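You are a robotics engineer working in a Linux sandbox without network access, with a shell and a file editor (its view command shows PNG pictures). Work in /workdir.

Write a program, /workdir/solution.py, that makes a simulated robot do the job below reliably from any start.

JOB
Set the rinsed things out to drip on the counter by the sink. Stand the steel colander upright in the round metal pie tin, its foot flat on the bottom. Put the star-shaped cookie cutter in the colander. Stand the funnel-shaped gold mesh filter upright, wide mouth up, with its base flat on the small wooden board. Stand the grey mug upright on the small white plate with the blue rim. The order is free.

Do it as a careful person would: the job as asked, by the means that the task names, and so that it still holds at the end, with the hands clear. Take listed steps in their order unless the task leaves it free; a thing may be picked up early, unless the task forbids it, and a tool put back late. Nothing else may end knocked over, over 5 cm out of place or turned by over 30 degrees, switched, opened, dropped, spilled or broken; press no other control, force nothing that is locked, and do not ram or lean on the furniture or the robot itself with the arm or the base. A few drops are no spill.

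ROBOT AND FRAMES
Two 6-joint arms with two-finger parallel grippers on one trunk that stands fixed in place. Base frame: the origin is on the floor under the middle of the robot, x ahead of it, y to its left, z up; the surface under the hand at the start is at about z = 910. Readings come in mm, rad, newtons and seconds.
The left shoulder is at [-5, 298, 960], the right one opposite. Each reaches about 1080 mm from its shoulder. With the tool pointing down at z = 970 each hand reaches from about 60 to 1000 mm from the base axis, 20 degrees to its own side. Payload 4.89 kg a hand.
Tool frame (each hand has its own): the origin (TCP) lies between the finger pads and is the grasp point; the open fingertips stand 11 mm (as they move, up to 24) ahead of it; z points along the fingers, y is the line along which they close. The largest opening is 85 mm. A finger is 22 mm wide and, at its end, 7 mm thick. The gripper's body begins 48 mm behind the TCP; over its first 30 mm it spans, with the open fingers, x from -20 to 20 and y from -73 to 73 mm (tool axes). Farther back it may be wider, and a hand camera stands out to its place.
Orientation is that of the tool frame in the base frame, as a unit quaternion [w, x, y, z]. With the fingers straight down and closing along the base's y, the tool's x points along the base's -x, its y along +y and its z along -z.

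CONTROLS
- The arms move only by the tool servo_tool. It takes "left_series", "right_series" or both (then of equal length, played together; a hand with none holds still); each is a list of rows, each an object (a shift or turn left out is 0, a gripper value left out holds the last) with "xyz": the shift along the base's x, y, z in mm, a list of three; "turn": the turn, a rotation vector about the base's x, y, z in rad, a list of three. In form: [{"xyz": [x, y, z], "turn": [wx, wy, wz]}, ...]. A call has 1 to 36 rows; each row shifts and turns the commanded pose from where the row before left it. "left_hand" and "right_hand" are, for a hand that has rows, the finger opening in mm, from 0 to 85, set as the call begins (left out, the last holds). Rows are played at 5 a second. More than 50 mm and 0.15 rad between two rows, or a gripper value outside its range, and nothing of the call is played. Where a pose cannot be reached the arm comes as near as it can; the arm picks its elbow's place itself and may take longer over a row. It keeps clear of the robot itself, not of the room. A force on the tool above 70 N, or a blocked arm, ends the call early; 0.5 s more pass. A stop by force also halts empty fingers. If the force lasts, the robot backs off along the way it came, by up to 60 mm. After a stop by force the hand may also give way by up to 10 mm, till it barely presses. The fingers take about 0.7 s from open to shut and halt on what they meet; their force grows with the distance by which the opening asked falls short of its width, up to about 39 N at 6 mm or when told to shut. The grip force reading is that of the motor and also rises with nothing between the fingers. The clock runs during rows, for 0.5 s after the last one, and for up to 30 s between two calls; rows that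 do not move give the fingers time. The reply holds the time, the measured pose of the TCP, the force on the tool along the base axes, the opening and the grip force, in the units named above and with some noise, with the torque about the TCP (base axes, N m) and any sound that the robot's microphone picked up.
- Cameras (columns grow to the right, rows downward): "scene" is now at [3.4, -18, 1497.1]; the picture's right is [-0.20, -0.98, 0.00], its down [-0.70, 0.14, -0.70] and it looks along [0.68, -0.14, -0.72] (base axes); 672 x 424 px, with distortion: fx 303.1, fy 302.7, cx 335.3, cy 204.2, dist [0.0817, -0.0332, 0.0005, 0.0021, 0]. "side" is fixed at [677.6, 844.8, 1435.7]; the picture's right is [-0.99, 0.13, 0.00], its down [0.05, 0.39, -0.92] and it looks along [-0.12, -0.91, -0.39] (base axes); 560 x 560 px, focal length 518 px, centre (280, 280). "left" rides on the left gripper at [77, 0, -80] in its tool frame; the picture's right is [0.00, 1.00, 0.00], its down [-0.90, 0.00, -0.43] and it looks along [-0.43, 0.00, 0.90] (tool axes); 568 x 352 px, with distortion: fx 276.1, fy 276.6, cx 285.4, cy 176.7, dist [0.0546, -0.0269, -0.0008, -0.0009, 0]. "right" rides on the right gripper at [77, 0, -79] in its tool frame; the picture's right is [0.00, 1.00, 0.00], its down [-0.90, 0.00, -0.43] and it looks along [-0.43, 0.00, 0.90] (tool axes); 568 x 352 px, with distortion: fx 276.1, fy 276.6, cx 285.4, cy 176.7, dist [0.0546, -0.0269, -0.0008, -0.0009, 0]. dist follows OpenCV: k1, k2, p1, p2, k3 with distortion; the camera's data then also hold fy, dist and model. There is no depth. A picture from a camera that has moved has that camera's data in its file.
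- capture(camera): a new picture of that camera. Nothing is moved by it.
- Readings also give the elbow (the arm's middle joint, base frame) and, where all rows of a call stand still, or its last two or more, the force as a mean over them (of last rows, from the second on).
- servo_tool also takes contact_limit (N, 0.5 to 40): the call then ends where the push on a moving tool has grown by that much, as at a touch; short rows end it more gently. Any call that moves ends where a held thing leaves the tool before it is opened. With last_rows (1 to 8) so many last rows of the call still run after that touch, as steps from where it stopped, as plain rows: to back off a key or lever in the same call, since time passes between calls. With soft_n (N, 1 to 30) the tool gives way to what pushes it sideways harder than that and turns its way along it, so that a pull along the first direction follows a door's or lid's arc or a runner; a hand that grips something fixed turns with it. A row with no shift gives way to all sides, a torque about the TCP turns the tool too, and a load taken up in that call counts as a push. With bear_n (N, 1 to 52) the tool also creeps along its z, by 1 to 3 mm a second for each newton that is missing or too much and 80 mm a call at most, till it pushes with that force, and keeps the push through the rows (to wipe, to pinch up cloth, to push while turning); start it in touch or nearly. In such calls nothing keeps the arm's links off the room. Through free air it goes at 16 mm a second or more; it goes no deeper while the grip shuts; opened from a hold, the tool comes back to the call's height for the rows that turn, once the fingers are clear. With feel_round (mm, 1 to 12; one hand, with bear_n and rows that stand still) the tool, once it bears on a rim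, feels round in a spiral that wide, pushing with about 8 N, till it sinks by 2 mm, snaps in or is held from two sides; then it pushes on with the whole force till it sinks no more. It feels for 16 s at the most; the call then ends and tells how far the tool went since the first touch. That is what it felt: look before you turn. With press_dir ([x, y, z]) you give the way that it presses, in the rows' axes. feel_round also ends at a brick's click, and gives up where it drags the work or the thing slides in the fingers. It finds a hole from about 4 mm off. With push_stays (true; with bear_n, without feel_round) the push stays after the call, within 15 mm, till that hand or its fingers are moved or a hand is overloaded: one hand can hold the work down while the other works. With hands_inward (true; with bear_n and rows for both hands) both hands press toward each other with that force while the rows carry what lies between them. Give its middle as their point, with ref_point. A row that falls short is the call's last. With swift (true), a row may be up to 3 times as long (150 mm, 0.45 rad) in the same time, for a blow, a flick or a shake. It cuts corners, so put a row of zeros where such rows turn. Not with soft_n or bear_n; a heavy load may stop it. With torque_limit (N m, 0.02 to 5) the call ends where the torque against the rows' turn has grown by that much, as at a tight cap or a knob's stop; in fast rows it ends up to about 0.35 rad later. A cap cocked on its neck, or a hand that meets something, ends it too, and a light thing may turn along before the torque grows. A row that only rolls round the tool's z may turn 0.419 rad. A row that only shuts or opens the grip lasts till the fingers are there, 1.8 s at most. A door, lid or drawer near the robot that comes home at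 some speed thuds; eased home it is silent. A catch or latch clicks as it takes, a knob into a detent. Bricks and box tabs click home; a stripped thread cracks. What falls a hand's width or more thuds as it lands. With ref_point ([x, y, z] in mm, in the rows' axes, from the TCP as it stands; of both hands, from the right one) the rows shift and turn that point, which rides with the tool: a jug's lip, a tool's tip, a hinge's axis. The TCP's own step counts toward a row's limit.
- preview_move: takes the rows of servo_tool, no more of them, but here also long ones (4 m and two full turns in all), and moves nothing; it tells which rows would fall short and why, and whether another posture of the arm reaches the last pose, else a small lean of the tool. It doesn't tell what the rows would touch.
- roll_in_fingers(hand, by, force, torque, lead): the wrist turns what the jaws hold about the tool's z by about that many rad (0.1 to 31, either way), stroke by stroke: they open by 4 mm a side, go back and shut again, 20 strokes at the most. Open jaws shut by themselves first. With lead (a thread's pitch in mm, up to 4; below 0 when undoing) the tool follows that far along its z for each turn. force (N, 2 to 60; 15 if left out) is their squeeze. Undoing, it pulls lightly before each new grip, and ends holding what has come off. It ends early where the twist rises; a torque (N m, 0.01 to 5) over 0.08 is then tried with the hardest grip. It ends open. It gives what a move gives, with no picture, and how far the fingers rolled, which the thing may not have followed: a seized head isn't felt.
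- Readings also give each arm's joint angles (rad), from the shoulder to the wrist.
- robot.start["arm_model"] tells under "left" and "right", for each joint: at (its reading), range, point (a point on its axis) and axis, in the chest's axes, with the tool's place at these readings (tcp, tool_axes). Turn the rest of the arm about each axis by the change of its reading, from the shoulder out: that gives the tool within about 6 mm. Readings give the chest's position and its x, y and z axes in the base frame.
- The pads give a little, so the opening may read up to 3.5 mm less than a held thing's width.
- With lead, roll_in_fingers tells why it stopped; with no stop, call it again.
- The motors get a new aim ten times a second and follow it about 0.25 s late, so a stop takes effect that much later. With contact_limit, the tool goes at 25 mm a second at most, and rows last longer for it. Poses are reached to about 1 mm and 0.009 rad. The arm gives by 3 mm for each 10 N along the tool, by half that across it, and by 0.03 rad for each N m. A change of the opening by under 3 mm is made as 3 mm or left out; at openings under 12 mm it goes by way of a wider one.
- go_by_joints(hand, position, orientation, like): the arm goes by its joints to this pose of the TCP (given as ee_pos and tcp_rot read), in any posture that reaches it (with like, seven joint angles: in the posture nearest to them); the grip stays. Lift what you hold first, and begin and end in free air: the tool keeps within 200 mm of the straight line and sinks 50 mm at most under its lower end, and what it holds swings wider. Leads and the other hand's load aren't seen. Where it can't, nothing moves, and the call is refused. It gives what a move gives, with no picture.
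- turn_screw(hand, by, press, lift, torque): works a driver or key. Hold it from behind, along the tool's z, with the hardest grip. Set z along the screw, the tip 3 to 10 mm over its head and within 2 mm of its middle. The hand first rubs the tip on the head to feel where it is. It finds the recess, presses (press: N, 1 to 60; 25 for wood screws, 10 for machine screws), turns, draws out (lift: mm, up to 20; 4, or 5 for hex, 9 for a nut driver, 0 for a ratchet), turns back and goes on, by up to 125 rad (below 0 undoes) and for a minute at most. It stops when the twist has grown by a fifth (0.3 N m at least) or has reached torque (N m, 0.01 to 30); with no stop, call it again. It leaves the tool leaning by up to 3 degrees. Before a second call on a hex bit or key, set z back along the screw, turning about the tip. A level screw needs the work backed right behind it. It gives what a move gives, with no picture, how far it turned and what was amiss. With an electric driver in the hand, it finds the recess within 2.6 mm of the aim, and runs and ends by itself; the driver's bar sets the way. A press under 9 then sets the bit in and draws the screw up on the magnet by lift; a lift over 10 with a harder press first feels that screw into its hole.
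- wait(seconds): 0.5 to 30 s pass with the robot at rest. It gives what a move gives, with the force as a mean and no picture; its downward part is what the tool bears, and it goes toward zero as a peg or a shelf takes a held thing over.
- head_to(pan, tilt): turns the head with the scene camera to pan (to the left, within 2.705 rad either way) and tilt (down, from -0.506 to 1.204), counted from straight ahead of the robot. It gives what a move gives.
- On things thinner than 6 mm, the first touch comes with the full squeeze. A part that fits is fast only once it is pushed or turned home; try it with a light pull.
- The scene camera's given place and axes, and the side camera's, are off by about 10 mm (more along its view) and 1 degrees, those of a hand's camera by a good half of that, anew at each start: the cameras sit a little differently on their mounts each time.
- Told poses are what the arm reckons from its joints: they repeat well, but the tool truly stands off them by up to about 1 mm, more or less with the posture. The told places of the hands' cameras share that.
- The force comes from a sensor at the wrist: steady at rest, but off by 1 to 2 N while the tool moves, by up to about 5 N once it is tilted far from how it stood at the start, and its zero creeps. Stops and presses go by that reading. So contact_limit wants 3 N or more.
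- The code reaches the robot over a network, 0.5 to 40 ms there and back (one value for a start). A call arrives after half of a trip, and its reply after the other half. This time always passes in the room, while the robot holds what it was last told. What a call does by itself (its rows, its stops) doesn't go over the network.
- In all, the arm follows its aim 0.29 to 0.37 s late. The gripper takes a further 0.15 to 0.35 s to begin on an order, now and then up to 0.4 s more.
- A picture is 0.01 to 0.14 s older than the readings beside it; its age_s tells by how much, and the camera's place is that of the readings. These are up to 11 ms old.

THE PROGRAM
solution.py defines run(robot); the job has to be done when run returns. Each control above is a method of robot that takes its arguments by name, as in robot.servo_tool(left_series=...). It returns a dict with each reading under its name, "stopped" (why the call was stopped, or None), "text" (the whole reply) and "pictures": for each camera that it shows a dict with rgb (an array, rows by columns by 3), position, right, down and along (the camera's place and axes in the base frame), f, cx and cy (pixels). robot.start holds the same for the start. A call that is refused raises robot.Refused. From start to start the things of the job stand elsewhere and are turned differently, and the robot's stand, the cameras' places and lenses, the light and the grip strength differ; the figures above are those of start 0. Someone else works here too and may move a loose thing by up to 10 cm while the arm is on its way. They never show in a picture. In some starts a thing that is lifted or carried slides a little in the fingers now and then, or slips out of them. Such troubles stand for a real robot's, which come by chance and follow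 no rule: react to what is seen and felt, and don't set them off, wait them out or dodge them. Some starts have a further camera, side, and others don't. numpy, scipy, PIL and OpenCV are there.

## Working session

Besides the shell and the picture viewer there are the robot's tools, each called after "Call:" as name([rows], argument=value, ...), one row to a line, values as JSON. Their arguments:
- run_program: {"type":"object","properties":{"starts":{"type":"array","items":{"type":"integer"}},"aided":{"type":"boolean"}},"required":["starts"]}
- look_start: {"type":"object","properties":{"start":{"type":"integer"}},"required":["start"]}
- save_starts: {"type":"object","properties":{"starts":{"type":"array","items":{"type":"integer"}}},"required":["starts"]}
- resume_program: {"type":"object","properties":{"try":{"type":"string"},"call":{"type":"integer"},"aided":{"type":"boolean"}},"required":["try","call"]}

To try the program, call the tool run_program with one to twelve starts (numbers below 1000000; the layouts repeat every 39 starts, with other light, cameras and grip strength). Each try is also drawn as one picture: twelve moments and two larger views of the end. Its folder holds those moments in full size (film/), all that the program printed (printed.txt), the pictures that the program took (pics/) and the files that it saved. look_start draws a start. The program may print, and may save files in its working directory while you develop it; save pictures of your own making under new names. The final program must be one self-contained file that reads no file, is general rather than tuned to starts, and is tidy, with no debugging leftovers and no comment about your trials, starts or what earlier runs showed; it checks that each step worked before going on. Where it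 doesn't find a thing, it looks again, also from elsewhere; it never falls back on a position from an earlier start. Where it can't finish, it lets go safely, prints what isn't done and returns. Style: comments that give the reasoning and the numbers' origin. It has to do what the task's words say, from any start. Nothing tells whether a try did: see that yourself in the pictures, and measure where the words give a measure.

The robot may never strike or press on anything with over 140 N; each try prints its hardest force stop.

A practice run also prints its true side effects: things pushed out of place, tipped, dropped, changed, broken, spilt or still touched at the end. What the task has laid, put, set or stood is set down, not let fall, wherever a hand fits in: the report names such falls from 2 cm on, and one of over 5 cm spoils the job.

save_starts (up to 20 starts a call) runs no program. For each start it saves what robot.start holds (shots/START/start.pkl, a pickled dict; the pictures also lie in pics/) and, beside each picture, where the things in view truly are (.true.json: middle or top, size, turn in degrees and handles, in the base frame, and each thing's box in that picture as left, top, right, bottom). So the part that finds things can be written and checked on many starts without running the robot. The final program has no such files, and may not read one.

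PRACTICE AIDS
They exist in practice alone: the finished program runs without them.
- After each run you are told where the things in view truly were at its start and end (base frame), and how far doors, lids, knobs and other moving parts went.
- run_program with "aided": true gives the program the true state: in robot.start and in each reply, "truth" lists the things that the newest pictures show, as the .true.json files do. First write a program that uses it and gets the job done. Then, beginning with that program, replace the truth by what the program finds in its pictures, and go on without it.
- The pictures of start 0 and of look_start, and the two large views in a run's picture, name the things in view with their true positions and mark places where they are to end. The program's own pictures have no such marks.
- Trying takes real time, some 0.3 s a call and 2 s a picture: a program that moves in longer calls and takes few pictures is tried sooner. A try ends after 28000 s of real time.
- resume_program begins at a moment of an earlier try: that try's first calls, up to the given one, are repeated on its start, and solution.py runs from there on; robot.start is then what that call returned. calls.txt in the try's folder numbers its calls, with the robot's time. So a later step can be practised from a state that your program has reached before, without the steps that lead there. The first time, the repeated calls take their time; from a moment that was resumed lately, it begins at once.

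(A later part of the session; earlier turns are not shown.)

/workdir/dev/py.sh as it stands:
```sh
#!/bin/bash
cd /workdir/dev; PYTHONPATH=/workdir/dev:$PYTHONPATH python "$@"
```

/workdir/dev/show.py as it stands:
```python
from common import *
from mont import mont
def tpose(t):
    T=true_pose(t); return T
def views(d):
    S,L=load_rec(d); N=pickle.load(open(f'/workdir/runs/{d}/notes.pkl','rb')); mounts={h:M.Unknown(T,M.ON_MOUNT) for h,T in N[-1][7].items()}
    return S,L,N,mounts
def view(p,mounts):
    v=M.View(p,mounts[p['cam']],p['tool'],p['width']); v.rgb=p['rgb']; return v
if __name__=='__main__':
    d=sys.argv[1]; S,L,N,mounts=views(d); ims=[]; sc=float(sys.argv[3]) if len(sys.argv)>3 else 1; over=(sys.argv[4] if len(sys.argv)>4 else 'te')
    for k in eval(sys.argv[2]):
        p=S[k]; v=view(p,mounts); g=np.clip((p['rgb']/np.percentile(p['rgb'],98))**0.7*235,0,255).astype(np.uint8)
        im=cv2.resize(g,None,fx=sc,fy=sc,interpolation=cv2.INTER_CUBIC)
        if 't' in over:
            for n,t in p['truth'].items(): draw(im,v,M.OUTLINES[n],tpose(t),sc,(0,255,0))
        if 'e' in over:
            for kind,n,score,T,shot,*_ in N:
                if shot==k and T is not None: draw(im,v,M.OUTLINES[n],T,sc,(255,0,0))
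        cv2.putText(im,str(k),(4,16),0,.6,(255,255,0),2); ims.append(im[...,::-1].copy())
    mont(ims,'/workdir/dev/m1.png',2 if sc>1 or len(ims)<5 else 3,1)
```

Call:
run_program(starts=[0,1,2,5,6,7,9,10,11,13], aided=true)

```text
start 0: the program ran to its end; ended at 129 s after 64 calls; force stops 0; side effects: none; picture: runs/024_start0/film.png
truly, at the start (base frame, mm): mesh filter cone middle [720.0, -169.0, 945.0], turned -91.0 degrees; small board middle [754.0, -344.0, 916.0], turned 67.0 degrees; colander middle [445.0, -13.0, 972.0], turned 51.0 degrees; pie tin middle [490.0, -370.0, 927.0], turned -90.0 degrees; star cookie cutter middle [780.0, -504.0, 920.0], turned 143.0 degrees; grey mug middle [859.0, 283.0, 969.0], turned -103.0 degrees; side plate middle [792.0, 7.0, 918.0], turned -109.0 degrees
truly, at the end (base frame, mm): mesh filter cone middle [720.0, -169.0, 945.0], turned -91.0 degrees; small board middle [754.0, -344.0, 916.0], turned 67.0 degrees; colander middle [445.0, -12.0, 972.0], turned 52.0 degrees; pie tin middle [490.0, -370.0, 927.0], turned -90.0 degrees; star cookie cutter middle [441.0, -12.0, 942.0], turned 157.0 degrees; grey mug middle [859.0, 283.0, 969.0], turned -103.0 degrees; side plate middle [792.0, 7.0, 918.0], turned -109.0 degrees; dishwasher dial middle [322.0, -385.0, 762.0], turned to -0.0 degrees (shut 0.0, open 210.0)
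truly, parts that move: dishwasher dial turns from 0 (shut) to 210 (open) degrees: -0 at the start, -0 to -0 on the way, -0 at the end; faucet spout turns from 0 (shut) to 95 (open) degrees: 0 at the start, 0 to 0 on the way, 0 at the end; cold tap turns from 0 (shut) to 80 (open) degrees: 0 at the start, 0 to 0 on the way, 0 at the end; hot tap turns from 0 (shut) to 80 (open) degrees: 0 at the start, 0 to 0 on the way, 0 at the end; sink light switch turns from -18 (shut) to 18 (open) degrees: -18 at the start, -18 to -18 on the way, -18 at the end; disposal switch turns from -18 (shut) to 18 (open) degrees: -18 at the start, -18 to -18 on the way, -18 at the end; dishwasher start button slides from 0 (shut) to 2 (open) mm: -0 at the start, -0 to -0 on the way, -0 at the end; microwave door turns from 0 (shut) to 100 (open) degrees: 0 at the start, 0 to 0 on the way, 0 at the end
HARNESS: to [567. 106. 910.]
  to counter: slant 30 down w52/76 room 24
HARNESS: the cutter is not seen where it should be
HARNESS: at [462.  98. 910.] t 63.5
  to colander: slant 30 up w52/76 room 28

start 1: the program ran to its end; ended at 120 s after 57 calls; force stops 0; side effects: none; picture: runs/024_start1/film.png
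truly, at the start (base frame, mm): mesh filter cone middle [856.0, -306.0, 945.0], turned 20.0 degrees; small board middle [871.0, -542.0, 916.0], turned 162.0 degrees; colander middle [523.0, -27.0, 972.0], turned -175.0 degrees; pie tin middle [514.0, -350.0, 927.0], turned 170.0 degrees; star cookie cutter middle [691.0, -344.0, 920.0], turned 168.0 degrees; grey mug middle [894.0, 218.0, 969.0], turned 110.0 degrees; side plate middle [810.0, 17.0, 918.0], turned 35.0 degrees
truly, at the end (base frame, mm): mesh filter cone middle [856.0, -306.0, 945.0], turned 20.0 degrees; small board middle [871.0, -542.0, 916.0], turned 162.0 degrees; colander middle [523.0, -27.0, 972.0], turned -175.0 degrees; pie tin middle [514.0, -350.0, 927.0], turned 170.0 degrees; star cookie cutter middle [520.0, -27.0, 942.0], turned 168.0 degrees; grey mug middle [894.0, 218.0, 969.0], turned 110.0 degrees; side plate middle [810.0, 17.0, 918.0], turned 35.0 degrees; dishwasher dial middle [372.0, -385.0, 762.0], turned to -0.0 degrees (shut 0.0, open 210.0)
truly, parts that move: dishwasher dial turns from 0 (shut) to 210 (open) degrees: -0 at the start, -0 to -0 on the way, -0 at the end; faucet spout turns from 0 (shut) to 95 (open) degrees: 0 at the start, 0 to 0 on the way, 0 at the end; cold tap turns from 0 (shut) to 80 (open) degrees: 0 at the start, 0 to 0 on the way, 0 at the end; hot tap turns from 0 (shut) to 80 (open) degrees: 0 at the start, 0 to 0 on the way, 0 at the end; sink light switch turns from -18 (shut) to 18 (open) degrees: -18 at the start, -18 to -18 on the way, -18 at the end; disposal switch turns from -18 (shut) to 18 (open) degrees: -18 at the start, -18 to -18 on the way, -18 at the end; dishwasher start button slides from 0 (shut) to 2 (open) mm: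 -0 at the start, -0 to -0 on the way, -0 at the end; microwave door turns from 0 (shut) to 100 (open) degrees: 0 at the start, 0 to 0 on the way, 0 at the end
HARNESS: to [342.  13. 910.]
  to counter: slant 30 down w52/76 room 19
HARNESS: the cutter is not seen where it should be
HARNESS: at [322. 256. 909.] t 60.5
  to colander: slant 15 up w52/76 room 26

start 2: the program ran to its end; ended at 175 s after 100 calls; force stops 0; side effects: none; picture: runs/024_start2/film.png
truly, at the start (base frame, mm): mesh filter cone middle [873.0, -148.0, 945.0], turned -88.0 degrees; small board middle [779.0, -408.0, 916.0], turned 12.0 degrees; colander middle [488.0, 68.0, 972.0], turned -3.0 degrees; pie tin middle [505.0, -341.0, 927.0], turned 14.0 degrees; star cookie cutter middle [593.0, -545.0, 920.0], turned -148.0 degrees; grey mug middle [894.0, 222.0, 969.0], turned 110.0 degrees; side plate middle [802.0, 43.0, 918.0], turned -92.0 degrees
truly, at the end (base frame, mm): mesh filter cone middle [873.0, -148.0, 945.0], turned -88.0 degrees; small board middle [779.0, -408.0, 916.0], turned 12.0 degrees; colander middle [488.0, 68.0, 972.0], turned -3.0 degrees; pie tin middle [505.0, -341.0, 927.0], turned 14.0 degrees; star cookie cutter middle [489.0, 66.0, 942.0], turned -74.0 degrees; grey mug middle [894.0, 222.0, 969.0], turned 110.0 degrees; side plate middle [802.0, 43.0, 918.0], turned -92.0 degrees; dishwasher dial middle [372.0, -385.0, 762.0], turned to -0.0 degrees (shut 0.0, open 210.0)
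truly, parts that move: dishwasher dial turns from 0 (shut) to 210 (open) degrees: -0 at the start, -0 to -0 on the way, -0 at the end; faucet spout turns from 0 (shut) to 95 (open) degrees: 0 at the start, 0 to 0 on the way, 0 at the end; cold tap turns from 0 (shut) to 80 (open) degrees: 0 at the start, 0 to 0 on the way, 0 at the end; hot tap turns from 0 (shut) to 80 (open) degrees: 0 at the start, 0 to 0 on the way, 0 at the end; sink light switch turns from -18 (shut) to 18 (open) degrees: -18 at the start, -18 to -18 on the way, -18 at the end; disposal switch turns from -18 (shut) to 18 (open) degrees: -18 at the start, -18 to -18 on the way, -18 at the end; dishwasher start button slides from 0 (shut) to 2 (open) mm: -0 at the start, -0 to -0 on the way, -0 at the end; microwave door turns from 0 (shut) to 100 (open) degrees: 0 at the start, 0 to 0 on the way, 0 at the end
HARNESS: to [362.   1. 910.]
  to counter: slant 40 up w52/76 room 22
HARNESS: at [360.   0. 910.] t 84.2
  to counter: slant 40 up w52/76 room 8
  to colander: slant 30 up w58/82 room 5
the cutter is not seen where it should be; looking again

start 5: the program ran to its end; ended at 146 s after 67 calls; force stops 0; side effects: none; picture: runs/024_start5/film.png
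truly, at the start (base frame, mm): mesh filter cone middle [750.0, -220.0, 945.0], turned -90.0 degrees; small board middle [790.0, -460.0, 916.0], turned 97.0 degrees; colander middle [502.0, -53.0, 972.0], turned 118.0 degrees; pie tin middle [459.0, -478.0, 927.0], turned -175.0 degrees; star cookie cutter middle [862.0, -588.0, 920.0], turned 19.0 degrees; grey mug middle [894.0, 181.0, 969.0], turned 110.0 degrees; side plate middle [871.0, -53.0, 918.0], turned -178.0 degrees
truly, at the end (base frame, mm): mesh filter cone middle [750.0, -220.0, 945.0], turned -90.0 degrees; small board middle [790.0, -460.0, 916.0], turned 97.0 degrees; colander middle [502.0, -53.0, 972.0], turned 118.0 degrees; pie tin middle [459.0, -478.0, 927.0], turned -175.0 degrees; star cookie cutter middle [504.0, -52.0, 942.0], turned 19.0 degrees; grey mug middle [894.0, 181.0, 969.0], turned 110.0 degrees; side plate middle [871.0, -53.0, 918.0], turned -178.0 degrees; dishwasher dial middle [372.0, -435.0, 762.0], turned to 0.0 degrees (shut 0.0, open 210.0)
truly, parts that move: dishwasher dial turns from 0 (shut) to 210 (open) degrees: 0 at the start, 0 to 0 on the way, 0 at the end; faucet spout turns from 0 (shut) to 95 (open) degrees: 0 at the start, 0 to 0 on the way, 0 at the end; cold tap turns from 0 (shut) to 80 (open) degrees: 0 at the start, 0 to 0 on the way, 0 at the end; hot tap turns from 0 (shut) to 80 (open) degrees: 0 at the start, 0 to 0 on the way, 0 at the end; sink light switch turns from -18 (shut) to 18 (open) degrees: -18 at the start, -18 to -18 on the way, -18 at the end; disposal switch turns from -18 (shut) to 18 (open) degrees: -18 at the start, -18 to -18 on the way, -18 at the end; dishwasher start button slides from 0 (shut) to 2 (open) mm: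 -0 at the start, -0 to -0 on the way, -0 at the end; microwave door turns from 0 (shut) to 100 (open) degrees: 0 at the start, 0 to 0 on the way, 0 at the end
HARNESS: to [318.  35. 910.]
  to counter: slant 30 down w52/76 room 23
HARNESS: the cutter is not seen where it should be
HARNESS: at [489.  66. 910.] t 74.2
  to colander: slant 30 up w52/76 room 17
the cutter is not seen where it should be; looking again

start 6: the program ran to its end; ended at 117 s after 59 calls; force stops 0; side effects: none; picture: runs/024_start6/film.png
truly, at the start (base frame, mm): mesh filter cone middle [750.0, -170.0, 945.0], turned -90.0 degrees; small board middle [820.0, -362.0, 916.0], turned -60.0 degrees; colander middle [500.0, -35.0, 972.0], turned 110.0 degrees; pie tin middle [525.0, -362.0, 927.0], turned 14.0 degrees; star cookie cutter middle [640.0, -533.0, 920.0], turned -90.0 degrees; grey mug middle [895.0, 280.0, 969.0], turned -140.0 degrees; side plate middle [789.0, 33.0, 918.0], turned -112.0 degrees
truly, at the end (base frame, mm): mesh filter cone middle [750.0, -170.0, 945.0], turned -90.0 degrees; small board middle [820.0, -362.0, 916.0], turned -60.0 degrees; colander middle [500.0, -35.0, 972.0], turned 110.0 degrees; pie tin middle [525.0, -362.0, 927.0], turned 14.0 degrees; star cookie cutter middle [503.0, -36.0, 942.0], turned -31.0 degrees; grey mug middle [895.0, 280.0, 969.0], turned -140.0 degrees; side plate middle [789.0, 33.0, 918.0], turned -112.0 degrees; dishwasher dial middle [372.0, -385.0, 762.0], turned to 0.0 degrees (shut 0.0, open 210.0)
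truly, parts that move: dishwasher dial turns from 0 (shut) to 210 (open) degrees: 0 at the start, 0 to 0 on the way, 0 at the end; faucet spout turns from 0 (shut) to 95 (open) degrees: 0 at the start, 0 to 0 on the way, 0 at the end; cold tap turns from 0 (shut) to 80 (open) degrees: 0 at the start, 0 to 0 on the way, 0 at the end; hot tap turns from 0 (shut) to 80 (open) degrees: 0 at the start, 0 to 0 on the way, 0 at the end; sink light switch turns from -18 (shut) to 18 (open) degrees: -18 at the start, -18 to -18 on the way, -18 at the end; disposal switch turns from -18 (shut) to 18 (open) degrees: -18 at the start, -18 to -18 on the way, -18 at the end; dishwasher start button slides from 0 (shut) to 2 (open) mm: -0 at the start, -0 to -0 on the way, -0 at the end; microwave door turns from 0 (shut) to 100 (open) degrees: 0 at the start, 0 to 0 on the way, 0 at the end
HARNESS: to [343.  22. 910.]
  to counter: slant 30 down w52/76 room 26
HARNESS: the cutter is not seen where it should be
HARNESS: at [266.  73. 909.] t 61.5
  to colander: slant 15 up w52/76 room 28

start 7: the program ran to its end; ended at 142 s after 58 calls; force stops 0; side effects: none; picture: runs/024_start7/film.png
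truly, at the start (base frame, mm): mesh filter cone middle [771.0, -570.0, 945.0], turned -80.0 degrees; small board middle [700.0, -770.0, 916.0], turned 0.0 degrees; colander middle [464.0, -466.0, 972.0], turned 171.0 degrees; pie tin middle [490.0, -770.0, 927.0], turned -90.0 degrees; star cookie cutter middle [686.0, -949.0, 920.0], turned -161.0 degrees; grey mug middle [845.0, -104.0, 969.0], turned -180.0 degrees; side plate middle [820.0, -331.0, 918.0], turned 77.0 degrees; glass cabinet left door middle [624.0, -474.0, 1677.0], turned to 0.0 degrees (shut 0.0, open 105.0); faucet spout middle [789.0, 111.0, 1135.0], turned to 0.0 degrees (shut 0.0, open 95.0)
truly, at the end (base frame, mm): mesh filter cone middle [771.0, -570.0, 945.0], turned -80.0 degrees; small board middle [700.0, -770.0, 916.0], turned 0.0 degrees; colander middle [464.0, -466.0, 972.0], turned 171.0 degrees; pie tin middle [490.0, -770.0, 927.0], turned -90.0 degrees; star cookie cutter middle [461.0, -467.0, 942.0], turned -176.0 degrees; grey mug middle [845.0, -104.0, 969.0], turned -180.0 degrees; side plate middle [820.0, -331.0, 918.0], turned 77.0 degrees; dishwasher start button middle [331.0, -400.0, 775.0], slid to -0.0 (shut 0.0, open 2.0); round griddle middle [596.0, 391.0, 866.0], turned -90.0 degrees
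truly, parts that move: glass cabinet left door turns from 0 (shut) to 105 (open) degrees: 0 at the start, 0 to 0 on the way, 0 at the end; faucet spout turns from 0 (shut) to 95 (open) degrees: 0 at the start, 0 to 0 on the way, 0 at the end; dishwasher start button slides from 0 (shut) to 2 (open) mm: -0 at the start, -0 to -0 on the way, -0 at the end; cold tap turns from 0 (shut) to 80 (open) degrees: 0 at the start, 0 to 0 on the way, 0 at the end; sink light switch turns from -18 (shut) to 18 (open) degrees: -18 at the start, -18 to -18 on the way, -18 at the end; disposal switch turns from -18 (shut) to 18 (open) degrees: -18 at the start, -18 to -18 on the way, -18 at the end; microwave door turns from 0 (shut) to 100 (open) degrees: 0 at the start, 0 to 0 on the way, 0 at the end; dishwasher dial turns from 0 (shut) to 210 (open) degrees: -0 at the start, -0 to -0 on the way, -0 at the end
HARNESS: to [362.  -5. 910.]
  to counter: slant 30 down w52/76 room 25
HARNESS: the cutter is not seen where it should be
HARNESS: at [367.  58. 910.] t 82.8
  to colander: slant 30 up w52/76 room 28

start 9: the program ran to its end; ended at 172 s after 89 calls; force stops 0; side effects: none; picture: runs/024_start9/film.png
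truly, at the start (base frame, mm): mesh filter cone middle [693.0, -173.0, 945.0], turned 180.0 degrees; small board middle [707.0, -368.0, 916.0], turned -8.0 degrees; colander middle [426.0, -17.0, 972.0], turned 101.0 degrees; pie tin middle [357.0, -382.0, 927.0], turned -91.0 degrees; star cookie cutter middle [617.0, -547.0, 920.0], turned -87.0 degrees; grey mug middle [791.0, 250.0, 969.0], turned 178.0 degrees; side plate middle [744.0, 13.0, 918.0], turned -31.0 degrees; glass cabinet right door middle [574.0, -421.0, 1677.0], turned to 0.0 degrees (shut 0.0, open 105.0); glass cabinet left door middle [574.0, -74.0, 1677.0], turned to 0.0 degrees (shut 0.0, open 105.0)
truly, at the end (base frame, mm): mesh filter cone middle [693.0, -173.0, 945.0], turned 180.0 degrees; small board middle [707.0, -368.0, 916.0], turned -8.0 degrees; colander middle [425.0, -12.0, 972.0], turned 101.0 degrees; pie tin middle [357.0, -382.0, 927.0], turned -91.0 degrees; star cookie cutter middle [426.0, -16.0, 942.0], turned -100.0 degrees; grey mug middle [791.0, 250.0, 969.0], turned 178.0 degrees; side plate middle [744.0, 13.0, 918.0], turned -31.0 degrees; dishwasher dial middle [272.0, -385.0, 762.0], turned to -0.0 degrees (shut 0.0, open 210.0); microwave door middle [463.0, -754.0, 1051.0], turned to 0.0 degrees (shut 0.0, open 100.0)
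truly, parts that move: glass cabinet right door turns from 0 (shut) to 105 (open) degrees: 0 at the start, 0 to 0 on the way, 0 at the end; glass cabinet left door turns from 0 (shut) to 105 (open) degrees: 0 at the start, 0 to 0 on the way, 0 at the end; dishwasher dial turns from 0 (shut) to 210 (open) degrees: -0 at the start, -0 to -0 on the way, -0 at the end; microwave door turns from 0 (shut) to 100 (open) degrees: 0 at the start, 0 to 0 on the way, 0 at the end; faucet spout turns from 0 (shut) to 95 (open) degrees: 0 at the start, 0 to 0 on the way, 0 at the end; cold tap turns from 0 (shut) to 80 (open) degrees: 0 at the start, 0 to 0 on the way, 0 at the end; sink light switch turns from -18 (shut) to 18 (open) degrees: -18 at the start, -18 to -18 on the way, -18 at the end; disposal switch turns from -18 (shut) to 18 (open) degrees: -18 at the start, -18 to -18 on the way, -18 at the end
HARNESS: to [406. -24. 910.]
  to counter: slant 40 up w52/76 room 26
HARNESS: at [408. -24. 910.] t 67.2
  to counter: slant 40 up w52/76 room 6
what the right hand held has slipped out; looking again
  to colander: slant 30 up w58/82 room 6

start 10: the program ran to its end; ended at 168 s after 89 calls; force stops 0; side effects: none; picture: runs/024_start10/film.png
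truly, at the start (base frame, mm): mesh filter cone middle [724.0, -178.0, 945.0], turned 140.0 degrees; small board middle [770.0, -341.0, 916.0], turned -90.0 degrees; colander middle [448.0, -104.0, 972.0], turned -79.0 degrees; pie tin middle [428.0, -459.0, 927.0], turned 174.0 degrees; star cookie cutter middle [662.0, -546.0, 920.0], turned 48.0 degrees; grey mug middle [844.0, 239.0, 969.0], turned 110.0 degrees; side plate middle [811.0, 36.0, 918.0], turned -11.0 degrees; microwave door middle [513.0, -754.0, 1051.0], turned to 0.0 degrees (shut 0.0, open 100.0)
truly, at the end (base frame, mm): mesh filter cone middle [724.0, -178.0, 945.0], turned 140.0 degrees; small board middle [770.0, -341.0, 916.0], turned -90.0 degrees; colander middle [448.0, -104.0, 972.0], turned -79.0 degrees; pie tin middle [428.0, -459.0, 927.0], turned 174.0 degrees; star cookie cutter middle [448.0, -104.0, 942.0], turned 139.0 degrees; grey mug middle [844.0, 239.0, 969.0], turned 110.0 degrees; side plate middle [811.0, 36.0, 918.0], turned -11.0 degrees; dishwasher dial middle [322.0, -385.0, 762.0], turned to -0.0 degrees (shut 0.0, open 210.0)
truly, parts that move: microwave door turns from 0 (shut) to 100 (open) degrees: 0 at the start, 0 to 0 on the way, 0 at the end; dishwasher dial turns from 0 (shut) to 210 (open) degrees: -0 at the start, -0 to -0 on the way, -0 at the end; faucet spout turns from 0 (shut) to 95 (open) degrees: 0 at the start, 0 to 0 on the way, 0 at the end; cold tap turns from 0 (shut) to 80 (open) degrees: 0 at the start, 0 to 0 on the way, 0 at the end; hot tap turns from 0 (shut) to 80 (open) degrees: 0 at the start, 0 to 0 on the way, 0 at the end; sink light switch turns from -18 (shut) to 18 (open) degrees: -18 at the start, -18 to -18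 on the way, -18 at the end; disposal switch turns from -18 (shut) to 18 (open) degrees: -18 at the start, -18 to -18 on the way, -18 at the end; dishwasher start button slides from 0 (shut) to 2 (open) mm: -0 at the start, -0 to -0 on the way, -0 at the end
HARNESS: to [271.  18. 910.]
  to counter: slant 40 up w52/76 room 27
HARNESS: at [270.  18. 910.] t 83.3
  to counter: slant 15 down w52/76 room 27
  to colander: slant 15 up w52/76 room 28

start 11: the program ran to its end; ended at 173 s after 82 calls; force stops 0; side effects: none; picture: runs/024_start11/film.png
truly, at the start (base frame, mm): mesh filter cone middle [773.0, -221.0, 945.0], turned -100.0 degrees; small board middle [802.0, -411.0, 916.0], turned -92.0 degrees; colander middle [542.0, -124.0, 972.0], turned -95.0 degrees; pie tin middle [427.0, -536.0, 927.0], turned 86.0 degrees; star cookie cutter middle [775.0, -529.0, 920.0], turned -64.0 degrees; grey mug middle [844.0, 247.0, 969.0], turned 110.0 degrees; side plate middle [815.0, 33.0, 918.0], turned 13.0 degrees
truly, at the end (base frame, mm): mesh filter cone middle [773.0, -221.0, 945.0], turned -100.0 degrees; small board middle [802.0, -411.0, 916.0], turned -92.0 degrees; colander middle [539.0, -119.0, 972.0], turned -95.0 degrees; pie tin middle [427.0, -536.0, 927.0], turned 86.0 degrees; star cookie cutter middle [544.0, -123.0, 942.0], turned -34.0 degrees; grey mug middle [844.0, 247.0, 969.0], turned 110.0 degrees; side plate middle [815.0, 33.0, 918.0], turned 13.0 degrees; dishwasher dial middle [322.0, -385.0, 762.0], turned to -0.0 degrees (shut 0.0, open 210.0)
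truly, parts that move: dishwasher dial turns from 0 (shut) to 210 (open) degrees: -0 at the start, -0 to -0 on the way, -0 at the end; faucet spout turns from 0 (shut) to 95 (open) degrees: 0 at the start, 0 to 0 on the way, 0 at the end; cold tap turns from 0 (shut) to 80 (open) degrees: 0 at the start, 0 to 0 on the way, 0 at the end; sink light switch turns from -18 (shut) to 18 (open) degrees: -18 at the start, -18 to -18 on the way, -18 at the end; disposal switch turns from -18 (shut) to 18 (open) degrees: -18 at the start, -18 to -18 on the way, -18 at the end; dishwasher start button slides from 0 (shut) to 2 (open) mm: -0 at the start, -0 to -0 on the way, -0 at the end; microwave door turns from 0 (shut) to 100 (open) degrees: 0 at the start, 0 to 0 on the way, 0 at the end; microwave turntable turns from 0 (shut) to 90 (open) degrees: 0 at the start, 0 to 0 on the way, 0 at the end
HARNESS: to [550.  69. 910.]
  to counter: slant 40 up w52/76 room 23
HARNESS: at [550.  68. 910.] t 92.0
  to colander: slant 30 up w58/68 room 5

start 13: the program ran to its end; ended at 114 s after 58 calls; force stops 0; side effects: none; picture: runs/024_start13/film.png
truly, at the start (base frame, mm): mesh filter cone middle [700.0, -220.0, 945.0], turned -90.0 degrees; small board middle [831.0, -525.0, 916.0], turned -177.0 degrees; colander middle [448.0, -42.0, 972.0], turned -94.0 degrees; pie tin middle [489.0, -477.0, 927.0], turned 177.0 degrees; star cookie cutter middle [676.0, -594.0, 920.0], turned -151.0 degrees; grey mug middle [844.0, 181.0, 969.0], turned 110.0 degrees; side plate middle [753.0, -28.0, 918.0], turned 24.0 degrees
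truly, at the end (base frame, mm): mesh filter cone middle [700.0, -220.0, 945.0], turned -90.0 degrees; small board middle [831.0, -525.0, 916.0], turned -177.0 degrees; colander middle [447.0, -42.0, 972.0], turned -94.0 degrees; pie tin middle [489.0, -477.0, 927.0], turned 177.0 degrees; star cookie cutter middle [446.0, -44.0, 942.0], turned -150.0 degrees; grey mug middle [844.0, 181.0, 969.0], turned 110.0 degrees; side plate middle [753.0, -28.0, 918.0], turned 24.0 degrees; dishwasher dial middle [322.0, -435.0, 762.0], turned to -0.0 degrees (shut 0.0, open 210.0)
truly, parts that move: dishwasher dial turns from 0 (shut) to 210 (open) degrees: -0 at the start, -0 to -0 on the way, -0 at the end; faucet spout turns from 0 (shut) to 95 (open) degrees: 0 at the start, 0 to 0 on the way, 0 at the end; cold tap turns from 0 (shut) to 80 (open) degrees: 0 at the start, 0 to 0 on the way, 0 at the end; hot tap turns from 0 (shut) to 80 (open) degrees: 0 at the start, 0 to 0 on the way, 0 at the end; sink light switch turns from -18 (shut) to 18 (open) degrees: -18 at the start, -18 to -18 on the way, -18 at the end; disposal switch turns from -18 (shut) to 18 (open) degrees: -18 at the start, -18 to -18 on the way, -18 at the end; dishwasher start button slides from 0 (shut) to 2 (open) mm: -0 at the start, -0 to -0 on the way, -0 at the end; microwave door turns from 0 (shut) to 100 (open) degrees: 0 at the start, 0 to 0 on the way, 0 at the end
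HARNESS: to [351.   9. 910.]
  to counter: slant 30 down w52/76 room 28
HARNESS: the cutter is not seen where it should be
HARNESS: at [356.  59. 910.] t 59.6
  to colander: slant 30 up w52/76 room 28
```

```bash
cd /workdir; for s in 0 1 5 6 7 13; do echo == $s; grep -n "confirm cutter" runs/024_start$s/trace.txt | head -3 | cut -c1-170; done; echo; echo == 9; awk '/plain plate/{f=1} f' runs/024_start9/trace.txt | cut -c1-190 | tail -75; cat dev/show2.py
```

```text
== 0
32:#22 p8 confirm cutter 2.33 at [782.7, -506.1, 909.8] yaw -2 lean 0.0 err [2.7, -2.1, -0.2] true yaw 143 tilt 0
34:#24 p9 confirm cutter 0.96 at [782.1, -505.9, 909.9] yaw -2 lean 0.0 err [2.1, -1.9, -0.1] true yaw 143 tilt 0
45:#35 p11 confirm cutter 1.26 at [780.8, -505.4, 909.9] yaw -2 lean 0.0 err [0.8, -1.4, -0.1] true yaw 143 tilt 0
== 1
32:#22 p8 confirm cutter 2.06 at [694.3, -347.8, 909.2] yaw 23 lean 0.0 err [3.3, -3.8, -0.8] true yaw 168 tilt 0
34:#24 p9 confirm cutter 0.05 at [694.0, -347.8, 909.4] yaw 23 lean 0.0 err [3.0, -3.8, -0.6] true yaw 168 tilt 0
44:#34 p11 confirm cutter 1.72 at [693.1, -346.2, 910.0] yaw 24 lean 0.0 err [2.1, -2.2, 0.0] true yaw 168 tilt 0
== 5
33:#23 p9 confirm cutter 1.90 at [859.3, -588.6, 910.1] yaw 19 lean 0.0 err [-2.7, -0.6, 0.1] true yaw 19 tilt 0
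35:#25 p10 confirm cutter 0.29 at [859.4, -588.6, 910.2] yaw 19 lean 0.0 err [-2.6, -0.6, 0.2] true yaw 19 tilt 0
45:#35 p12 confirm cutter 1.19 at [858.2, -588.8, 910.0] yaw 19 lean 0.0 err [-3.8, -0.8, -0.0] true yaw 19 tilt 0
== 6
33:#23 p9 confirm cutter 2.15 at [639.6, -530.6, 909.4] yaw 53 lean 0.0 err [-0.4, 2.4, -0.6] true yaw -90 tilt 0
35:#25 p10 confirm cutter 0.00 at [639.4, -530.6, 909.6] yaw 53 lean 0.0 err [-0.6, 2.4, -0.4] true yaw -90 tilt 0
44:#34 p12 confirm cutter 1.90 at [640.4, -530.0, 910.0] yaw 54 lean 0.0 err [0.4, 3.0, -0.0] true yaw -90 tilt 0
== 7
31:#21 p8 confirm cutter 1.79 at [689.4, -947.0, 909.8] yaw 55 lean 0.0 err [3.4, 2.0, -0.2] true yaw -161 tilt 0
33:#23 p9 confirm cutter 0.24 at [688.6, -947.9, 909.7] yaw 56 lean 0.0 err [2.6, 1.1, -0.3] true yaw -161 tilt 0
43:#33 p11 confirm cutter 1.10 at [689.9, -947.1, 910.1] yaw 55 lean 0.0 err [3.9, 1.9, 0.1] true yaw -161 tilt 0
== 13
31:#21 p8 confirm cutter 2.32 at [678.9, -594.7, 909.7] yaw 65 lean 0.0 err [2.9, -0.7, -0.3] true yaw -151 tilt 0
33:#23 p9 confirm cutter 0.00 at [678.7, -594.4, 910.0] yaw 65 lean 0.0 err [2.7, -0.4, -0.0] true yaw -151 tilt 0
41:#31 p11 confirm cutter 1.65 at [678.8, -592.6, 909.9] yaw 65 lean 0.0 err [2.8, 1.4, -0.1] true yaw -151 tilt 0

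== 9
#18 p7 handle colander 0.16 at [426.1, -17.5, 909.7] yaw 102 lean 0.0 err [0.1, -0.5, 0.2] true yaw 101 tilt 0
#18 p7 handle mug 0.39 at [808.9, 249.7, 920.5] yaw 178 lean 0.0 err [-0.8, 0.3, -1.0] true yaw 178 tilt 0
#19 t47.9 r n8 {'right_hand': 76.0} -> [600.7, -510.2, 974.3] F[-1.4, -0.1, -0.2] w75.9  
#20 p8 confirm cutter 2.17 at [617.7, -545.3, 910.1] yaw 57 lean 0.0 err [0.7, 1.7, 0.1] true yaw -87 tilt 0
#21 t50.8 r n9 {'contact_limit': 4.0} -> [612.0, -539.0, 937.2] F[-1.5, 0.1, -0.6] w75.9  
#22 p9 confirm cutter 1.77 at [617.8, -544.9, 910.1] yaw 57 lean 0.0 err [0.8, 2.1, 0.1] true yaw -87 tilt 0
#23 t52.9 r n1 {'right_hand': 0.0} -> [611.9, -539.8, 937.5] F[-1.1, 0.2, -0.8] w52.9  
#24 p10 load cutter 1.00 at [617.7, -545.7, 910.4] yaw 57 lean 0.1 err [-0.3, 1.3, 0.4] true yaw -86 tilt 0
#25 t54.8 r n6  -> [611.5, -539.4, 966.3] F[-1.1, 0.1, -1.4] w52.9  
#26 p11 load cutter 1.00 at [617.3, -545.3, 939.2] yaw 57 lean 0.0 err [-0.7, 1.7, 0.2] true yaw -86 tilt 0
#27 t57.0 r n8  -> [676.3, -620.0, 966.3] F[-2.0, 0.1, -1.2] w52.9  
#28 p12 load cutter 1.00 at [680.3, -627.3, 939.2] yaw 42 lean 0.4 err [-0.7, 1.7, 0.2] true yaw -101 tilt 0
#29 t58.3 r n3 {'contact_limit': 4.0} -> [676.1, -620.9, 966.1] F[-1.8, 0.0, -1.0] w52.9  
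#30 t59.7 r n4 {'contact_limit': 4.0} -> [676.8, -621.2, 953.2] F[-1.3, -0.3, -0.1] w52.9  
#31 t63.2 r n21 {'contact_limit': 4.0} -> [676.6, -620.9, 937.7] F[-1.4, -0.1, 0.1] w52.9 stopped in row 15 (right hand): the force on the tool changed by as much as was asked; the commanded
#32 p13 load cutter 1.00 at [680.7, -628.0, 910.5] yaw 42 lean 0.2 err [-0.3, 2.0, 0.5] true yaw -101 tilt 0
#32 p13 touch cutter 0.54 at [680.7, -628.0, 910.5] yaw 42 lean 0.2 err [-0.3, 2.0, 0.5] true yaw -101 tilt 0
#33 t64.4 r n1 {'right_hand': 76.0} -> [676.5, -620.9, 937.7] F[-1.2, 0.0, -0.4] w76.8  
#34 t67.2 r n9 {'contact_limit': 8.0} -> [673.2, -589.3, 975.5] F[-1.0, -1.1, -1.5] w76.8  
#35 p14 confirm cutter 2.12 at [682.4, -628.5, 909.9] yaw 44 lean 0.0 err [1.4, 1.5, -0.1] true yaw -101 tilt 0
#36 t69.7 r n6 {'right_hand': 76.8} -> [588.5, -487.1, 969.9] F[-1.1, -0.3, -1.2] w76.8  
#37 t73.7 r n17 {'right_hand': 76.8} -> [304.4, -343.8, 1118.8] F[0.5, 0.3, -0.2] w76.8  
#38 t78.8 r n22 {'right_hand': 85.0} -> [577.3, -549.0, 1077.0] F[-1.2, 0.8, -0.2] w85.1  
#39 p15 find cutter 2.18 at [683.1, -628.7, 910.0] yaw 43 lean 0.0 err [2.1, 1.3, -0.0] true yaw -101 tilt 0
#40 t86.0 r n3 {'right_hand': 76.0} -> [595.0, -540.5, 1073.0] F[-1.0, -0.4, 0.1] w76.4  
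#41 t87.4 r n4 {'right_hand': 76.0} -> [636.4, -572.9, 1026.3] F[-1.7, 0.4, -0.2] w76.4  
#42 t89.0 r n5 {'right_hand': 76.0} -> [674.3, -589.4, 973.9] F[-1.8, 0.2, -0.7] w76.4  
#43 p16 confirm cutter 2.12 at [682.4, -628.3, 909.8] yaw 43 lean 0.0 err [1.4, 1.7, -0.2] true yaw -101 tilt 0
#44 t91.9 r n9 {'contact_limit': 4.0} -> [677.1, -621.8, 935.9] F[-1.1, 0.2, -0.5] w76.4  
#45 p17 confirm cutter 1.66 at [682.4, -628.0, 909.8] yaw 43 lean 0.0 err [1.4, 2.0, -0.2] true yaw -101 tilt 0
#46 t94.2 r n1 {'right_hand': 0.0} -> [677.1, -621.7, 936.0] F[-1.3, 0.0, -0.6] w53.1  
#47 p18 load cutter 1.00 at [682.3, -627.9, 909.8] yaw 43 lean 0.2 err [1.3, 2.1, -0.2] true yaw -100 tilt 0
#48 t96.1 r n6  -> [676.9, -621.6, 964.9] F[-1.3, -0.3, -1.2] w42.1 stopped in row 6 (right hand): the held thing left the tool; the commanded pose is now the measured one 
#49 t97.9 r n1 {'right_hand': 76.0} -> [676.9, -621.6, 964.9] F[-1.4, -0.6, -1.3] w76.4  
#50 t100.8 r n9 {'contact_limit': 8.0} -> [672.7, -590.6, 1003.5] F[-1.0, -0.5, -1.1] w76.4  
#51 t102.9 r n4 {'right_hand': 85.0} -> [639.2, -551.5, 1036.2] F[-0.9, -0.5, -0.6] w85.1  
#52 t104.5 r n5 {'right_hand': 85.0} -> [601.2, -469.2, 1112.6] F[-1.1, -0.7, 0.4] w85.1  
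#53 t106.1 r n5 {'right_hand': 85.0} -> [576.9, -548.5, 1077.5] F[-1.3, 1.1, 0.8] w85.1  
#55 t108.5 r n7 {'right_hand': 85.0} -> [663.7, -529.4, 1015.1] F[-1.9, -0.1, -1.2] w85.1  
#57 t111.3 r n10 {'right_hand': 85.0} -> [586.8, -487.4, 1104.2] F[-0.9, -0.1, -0.5] w85.1  
#58 t112.7 r n4 {'right_hand': 85.0} -> [586.7, -486.7, 1034.4] F[-1.0, 0.3, -0.1] w85.1  
#59 p21 askew cutter 1.37 at [684.1, -621.8, 910.1] yaw 39 lean 1.8 err [1.9, 1.0, 0.1] true yaw -105 tilt 0
#59 p21 find cutter 2.25 at [683.9, -622.1, 909.7] yaw 39 lean 0.0 err [1.9, 0.9, -0.3] true yaw -105 tilt 0
#60 t128.5 r n4 {'right_hand': 82.0} -> [586.9, -486.8, 1105.3] F[-1.4, -0.3, -0.5] w82.3  
#61 t130.9 r n9 {'right_hand': 82.0} -> [669.8, -585.2, 978.3] F[-1.2, 0.0, -0.3] w82.3  
#62 p22 confirm cutter 2.16 at [683.5, -621.0, 909.7] yaw 39 lean 0.0 err [1.5, 2.0, -0.3] true yaw -105 tilt 0
#63 t133.8 r n9 {'contact_limit': 4.0} -> [678.2, -607.8, 935.3] F[-0.5, 0.4, 0.0] w82.3  
#64 p23 confirm cutter 1.95 at [683.5, -621.3, 909.6] yaw 39 lean 0.0 err [1.5, 1.7, -0.4] true yaw -105 tilt 0
#65 t135.9 r n1 {'right_hand': 0.0} -> [678.2, -607.9, 935.4] F[-0.4, 0.3, 0.2] w58.0  
#66 p24 load cutter 1.00 at [683.5, -621.4, 909.7] yaw 39 lean 0.0 err [1.5, 1.6, -0.3] true yaw -105 tilt 0
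#67 t137.8 r n6  -> [678.1, -607.8, 963.5] F[-1.3, 0.2, -0.1] w58.0  
#68 p25 load cutter 1.00 at [683.4, -621.3, 937.8] yaw 39 lean 0.0 err [1.4, 1.7, -0.2] true yaw -105 tilt 0
#69 t140.3 r n9  -> [626.2, -486.4, 975.8] F[-0.5, -0.2, -0.7] w58.0  
#70 p26 load cutter 1.00 at [631.4, -499.9, 950.0] yaw 40 lean 0.3 err [1.4, 2.1, -1.0] true yaw -105 tilt 0
#71 t142.8 r n9  -> [575.3, -366.3, 987.5] F[-0.8, -0.3, -0.3] w58.0  
#72 p27 load cutter 1.00 at [580.7, -379.9, 961.8] yaw 40 lean 0.2 err [0.7, 2.2, -0.2] true yaw -105 tilt 0
#73 t145.2 r n9  -> [523.1, -245.5, 997.7] F[-0.3, -0.3, -0.2] w58.0  
#74 p28 load cutter 1.00 at [528.3, -259.1, 972.0] yaw 39 lean 0.3 err [1.3, 1.9, -1.0] true yaw -105 tilt 0
#75 t147.3 r n7  -> [524.1, -246.0, 1090.1] F[-0.5, -0.1, -0.6] w58.0  
#76 p29 load cutter 1.00 at [529.3, -259.5, 1064.3] yaw 39 lean 0.1 err [1.3, 1.5, -0.7] true yaw -105 tilt 0
#77 t149.7 r n9  -> [472.6, -124.1, 1089.4] F[-0.4, -0.6, -0.6] w58.0  
#78 p30 load cutter 1.00 at [477.9, -137.6, 1063.7] yaw 40 lean 0.1 err [0.9, 2.4, -0.3] true yaw -105 tilt 0
#79 t152.2 r n9  -> [420.6, -4.5, 1089.5] F[-1.1, -0.1, 0.0] w58.0  
#80 p31 load cutter 1.00 at [426.0, -18.0, 1063.8] yaw 40 lean 0.1 err [1.0, 1.0, -1.2] true yaw -101 tilt 1
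#80 p31 confirm colander 2.18 at [427.0, -18.5, 910.2] yaw 102 lean 0.0 err [1.0, -1.5, 0.7] true yaw 101 tilt 0
#81 t153.4 r n3 {'contact_limit': 4.0} -> [421.5, -4.9, 1089.4] F[-0.8, -0.7, 0.1] w58.0  
#82 t158.8 r n17 {'contact_limit': 4.0} -> [421.7, -5.0, 974.4] F[-0.6, 0.2, -0.2] w58.0  
#83 t161.9 r n21 {'contact_limit': 4.0} -> [421.9, -5.0, 960.4] F[-1.1, -1.4, 1.3] w58.0 stopped in row 12 (right hand): the force on the tool changed by as much as was asked; the commanded 
#84 p32 load cutter 1.00 at [427.2, -18.2, 934.5] yaw 40 lean 0.7 err [0.2, 0.7, -0.5] true yaw -101 tilt 2
#84 p32 touch cutter 1.75 at [427.2, -18.2, 934.5] yaw 40 lean 0.7 err [0.2, 0.7, -0.5] true yaw -101 tilt 2
#85 t163.3 r n1 {'right_hand': 82.0} -> [421.9, -5.1, 960.8] F[-1.5, -0.7, 1.5] w82.1  
#86 t166.1 r n9 {'contact_limit': 8.0} -> [411.8, 17.6, 1003.8] F[-0.6, -0.1, -0.6] w82.1  
#87 p33 confirm cutter 1.35 at [426.7, -14.1, 932.7] yaw 45 lean 0.0 err [0.7, 1.9, 0.7] true yaw -100 tilt 0
#88 t167.7 r n4 {'right_hand': 82.1} -> [412.0, 17.7, 1074.2] F[-0.5, 0.0, -0.7] w82.1  
#89 t172.2 r n20 {'right_hand': 82.1} -> [305.1, -344.1, 1119.0] F[0.6, 1.0, 0.9] w82.1  
from show import *
ims=[]
for a in sys.argv[1:]:
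    d,k=a.split(':'); k=int(k); S,L,N,mounts=views(d); p=S[k]; v=view(p,mounts); w=M.World()
    im=np.clip((p['rgb']/np.percentile(p['rgb'],98))**0.7*235,0,255).astype(np.uint8)
    b=M.hand_balls(v.width); b=b[b[:,0]<40]; v.paint_balls(v.blocked,M.apply(v.tool,b[:,:3]),b[:,3]); v.blocked=cv2.dilate(v.blocked,np.ones((5,5)))
    for kind,n,score,T,shot,*_ in N:
        if shot==k and T is not None and kind in('load','confirm'): draw(im,v,M.close_outline(w.things[n],T,v),T,1,(255,0,0),v.blocked)
    cv2.putText(im,a[9:],(4,16),0,.6,(255,255,0),2); ims.append(im[...,::-1].copy())
mont(ims,'/workdir/dev/m1.png',2 if len(ims)<5 else 3,1)
```

```bash
cd /workdir; sed -n '/^def close_outline/,/^def askew_guesses/p' dev/tmpmod.py | head -150; grep -n "CREDIBLE" dev/tmpmod.py | head -5
```

```text
def close_outline(thing, frame, view, handle=True):
    """The edges that a thing at this pose shows to a near camera."""
    if thing.name not in CLOSE_RINGS:
        return OUTLINES[thing.name]
    eye, outline = (inv(frame) @ view.pose)[:3, 3], CLOSE_RINGS[thing.name]
    if thing.name == "mug":
        return mug_outline(thing, eye, handle)
    outline = outline[~thing.hides(outline.points, eye)]
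    if thing.name == "filter":
        return outline + flanks(eye, [(24.5, 3), (54.3, 65)], channel=WARMTH, rise=-1)
    if thing.name == "colander":
        return outline + flanks(eye, [(88.3, 36), (95.6, 54), (102.2, 72), (108.3, 90), (113.7, 108)])
    return outline


# How far a thing can lean before it rolls over: the filter's side lies at 64 degrees.
STEEPEST = {"colander": 31, "filter": 76, "mug": 101, "cutter": 41}


def attitudes(thing):
    """Poses in which a thing may rest on the origin's level; its rim moves 9 mm between them."""
    step = min(9 / thing.radius, rad(10))
    rolls = rad(np.arange(0, 72, 12)) if thing.name == "cutter" else [0.0]
    axes = [turn(tilt * level(way)) @ yawed(roll)
            for tilt in np.arange(0, rad(STEEPEST[thing.name]), step) for roll in rolls
            for way in np.linspace(0, 2 * np.pi, int(2 * np.pi * np.sin(tilt) / step) + 1, False)]
    if thing.name == "cutter":       # it also stands on two of its points
        axes += [yawed(way) @ turn([0, -tilt, 0])
                 for tilt in rad([78, 90]) for way in rad(np.arange(0, 360, 6))]
    return [thing.resting(each) for each in axes]


def askew_guesses(thing, views, mask_of, place, reach):
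982:CREDIBLE = {"colander": 0.4, "plate": 0.45, "filter": 0.45, "pie tin": 0.42, "board": 0.55,
984:CREDIBLE_CLOSE = {"colander": 0.25, "plate": 0.32, "filter": 0.38, "pie tin": 0.3, "board": 0.38,
986:CREDIBLE_ASKEW = {"colander": 0.3, "filter": 0.42, "mug": 0.39, "cutter": 0.3}
1774:            found.append((self.believe(thing, sightings, CREDIBLE), unknown.pose))
1792:            found.append((credit(sightings, doubt=1) / CREDIBLE_ASKEW[thing.name], unknown.pose))
```

```bash
cd /workdir/dev; ./py.sh show2.py 024_start1:8 024_start1:9 024_start6:10 024_start9:18 024_start9:32 024_start9:33; cd ..; awk '/load cutter/{f=1} f' runs/024_start11/trace.txt | cut -c1-190 | tail -12;  echo; cut -c1-190 runs/024_start0/trace.txt | tail -12; echo; cut -c1-190 runs/024_start2/trace.txt | tail -28
```

```text
#73 p29 load cutter 1.00 at [541.9, -124.1, 1064.4] yaw 37 lean 0.2 err [-3.1, 0.9, 0.4] true yaw -34 tilt 0
#73 p29 confirm colander 2.34 at [542.4, -125.2, 910.2] yaw 86 lean 0.0 err [0.4, -1.2, 0.7] true yaw -95 tilt 0
#74 t153.6 r n3 {'contact_limit': 4.0} -> [538.6, -113.5, 1090.5] F[-0.1, -1.9, -2.5] w58.1  
#75 t159.1 r n17 {'contact_limit': 4.0} -> [539.1, -113.5, 974.7] F[-0.2, -1.6, -2.4] w58.1  
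#76 t162.4 r n21 {'contact_limit': 4.0} -> [538.9, -113.2, 960.4] F[0.2, -2.3, -0.8] w58.1 stopped in row 14 (right hand): the force on the tool changed by as much as was asked; the commande
#77 p30 load cutter 1.00 at [542.6, -125.1, 934.3] yaw 37 lean 0.7 err [-3.3, 1.8, 0.3] true yaw -34 tilt 0
#77 p30 touch cutter 1.60 at [542.6, -125.1, 934.3] yaw 37 lean 0.7 err [-3.3, 1.8, 0.3] true yaw -34 tilt 0
#78 t163.7 r n1 {'right_hand': 68.0} -> [538.9, -113.1, 960.7] F[0.6, -2.5, -0.5] w68.0  
#79 t166.6 r n9 {'contact_limit': 8.0} -> [530.3, -90.2, 1003.7] F[-0.1, -1.9, -3.1] w68.0  
#80 p31 confirm cutter 1.35 at [541.1, -121.7, 932.7] yaw 38 lean 0.0 err [-2.9, 1.3, 0.7] true yaw -34 tilt 0
#81 t168.2 r n4 {'right_hand': 68.0} -> [529.5, -90.1, 1073.7] F[0.1, -1.5, -3.2] w68.0  
#82 t172.8 r n20 {'right_hand': 68.0} -> [305.3, -344.3, 1119.2] F[0.3, -0.3, 0.6] w68.0  

#55 p21 load cutter 1.00 at [444.7, -12.4, 1064.1] yaw 13 lean 0.2 err [1.8, -1.4, 0.1] true yaw 157 tilt 0
#55 p21 confirm colander 2.45 at [442.8, -13.2, 910.1] yaw 52 lean 0.0 err [-2.2, -0.2, 0.6] true yaw 51 tilt 0
#56 t109.4 r n3 {'contact_limit': 4.0} -> [446.6, -6.8, 1090.2] F[0.7, -0.6, -0.3] w52.6  
#57 t114.8 r n17 {'contact_limit': 4.0} -> [446.1, -6.6, 974.6] F[0.5, -0.4, 0.1] w52.6  
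#58 t118.3 r n21 {'contact_limit': 4.0} -> [446.2, -7.2, 958.3] F[0.0, -1.0, 0.9] w52.6 stopped in row 15 (right hand): the force on the tool changed by as much as was asked; the commanded p
#59 p22 load cutter 1.00 at [443.2, -13.9, 932.2] yaw 13 lean 0.2 err [2.2, -1.9, 0.2] true yaw 157 tilt 0
#59 p22 touch cutter -0.34 at [443.2, -13.9, 932.2] yaw 13 lean 0.2 err [2.2, -1.9, 0.2] true yaw 157 tilt 0
#60 t119.9 r n1 {'right_hand': 76.0} -> [446.2, -7.2, 958.3] F[0.3, 0.0, 0.3] w76.3  
#61 t122.8 r n9 {'contact_limit': 8.0} -> [440.3, 17.1, 1001.8] F[0.6, 0.1, -0.3] w76.3  
#62 p23 confirm cutter 1.16 at [441.9, -13.4, 932.6] yaw 14 lean 0.0 err [0.9, -1.4, 0.6] true yaw 157 tilt 0
#63 t124.3 r n4 {'right_hand': 76.3} -> [440.5, 17.1, 1071.6] F[0.2, 0.0, -0.3] w76.3  
#64 t128.7 r n19 {'right_hand': 76.3} -> [304.8, -344.0, 1119.1] F[0.4, 0.1, 0.0] w76.3  

#75 t136.1 r n8  -> [748.9, -503.3, 981.7] F[0.1, 0.0, 0.6] w58.1  
#76 p30 load cutter 1.00 at [745.7, -501.8, 956.2] yaw 31 lean 0.2 err [0.7, 2.2, 0.2] true yaw -113 tilt 0
#77 t138.5 r n8  -> [702.5, -402.7, 999.6] F[0.0, 0.1, 0.7] w58.1  
#78 p31 load cutter 1.00 at [699.0, -401.6, 974.1] yaw 38 lean 0.3 err [0.1, 1.4, 0.1] true yaw -106 tilt 0
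#79 t140.9 r n8  -> [657.5, -301.2, 1016.7] F[-0.1, 0.4, 0.5] w58.1  
#80 p32 load cutter 1.00 at [654.2, -300.5, 991.2] yaw 45 lean 0.3 err [0.1, 1.5, 0.2] true yaw -99 tilt 0
#81 t143.3 r n8  -> [611.9, -200.6, 1034.3] F[-0.2, 0.3, 0.5] w58.1  
#82 p33 load cutter 1.00 at [608.4, -200.4, 1008.8] yaw 51 lean 0.2 err [-0.6, 1.6, -0.2] true yaw -93 tilt 0
#83 t145.1 r n5  -> [612.0, -199.8, 1089.6] F[-0.4, 0.5, 0.4] w58.1  
#84 p34 load cutter 1.00 at [608.5, -199.6, 1064.1] yaw 51 lean 0.2 err [-0.5, 1.4, 0.1] true yaw -93 tilt 0
#85 t147.3 r n7  -> [571.4, -110.6, 1090.0] F[-0.2, 0.3, 0.9] w58.1  
#86 p35 load cutter 1.00 at [567.8, -110.4, 1064.5] yaw 57 lean 0.6 err [-0.1, 1.5, -0.5] true yaw -87 tilt 1
#87 t149.5 r n7  -> [531.4, -21.2, 1089.6] F[0.1, 0.5, 0.9] w58.1  
#88 p36 load cutter 1.00 at [527.9, -21.7, 1064.1] yaw 63 lean 0.1 err [-0.1, 1.3, 0.1] true yaw -81 tilt 0
#89 t151.7 r n7  -> [491.1, 68.8, 1089.1] F[0.2, 0.6, 0.9] w58.1  
#90 p37 load cutter 1.00 at [487.7, 67.9, 1063.6] yaw 69 lean 0.3 err [-0.3, 1.9, -0.4] true yaw -74 tilt 0
#90 p37 confirm colander 2.38 at [487.7, 67.1, 909.9] yaw 178 lean 0.0 err [-0.3, -0.9, 0.4] true yaw -3 tilt 0
#91 t153.1 r n3 {'contact_limit': 4.0} -> [491.2, 68.6, 1089.3] F[0.0, 0.6, 0.7] w58.1  
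#92 t158.6 r n17 {'contact_limit': 4.0} -> [491.6, 68.3, 974.3] F[-0.3, 1.2, 1.1] w58.1  
#93 t162.3 r n21 {'contact_limit': 4.0} -> [491.7, 68.6, 957.5] F[0.1, 1.3, 2.0] w58.1 stopped in row 16 (right hand): the force on the tool changed by as much as was asked; the commanded po
#94 p38 load cutter 1.00 at [488.2, 67.8, 932.0] yaw 70 lean 0.3 err [-0.8, 1.8, 0.0] true yaw -74 tilt 0
#94 p38 touch cutter -0.42 at [488.2, 67.8, 932.0] yaw 70 lean 0.3 err [-0.8, 1.8, 0.0] true yaw -74 tilt 0
#95 t163.9 r n1 {'right_hand': 82.0} -> [491.7, 68.6, 957.5] F[0.0, 1.1, 1.2] w81.9  
#96 t166.8 r n9 {'contact_limit': 8.0} -> [466.6, 68.8, 1000.8] F[0.0, 1.1, 0.2] w81.9  
#97 p39 confirm cutter 0.91 at [488.4, 68.1, 932.5] yaw 70 lean 0.0 err [-0.6, 2.1, 0.5] true yaw -74 tilt 0
#98 t170.1 r n11 {'right_hand': 85.0} -> [448.3, 33.8, 1140.7] F[0.2, 1.0, 0.1] w84.7  
#99 p40 find cutter 1.49 at [487.6, 67.5, 932.4] yaw -2 lean 0.0 err [-1.4, 1.5, 0.4] true yaw -74 tilt 0
#100 t175.4 r n21 {'right_hand': 84.7} -> [303.9, -344.1, 1118.6] F[0.0, 0.2, 0.6] w84.7  
```

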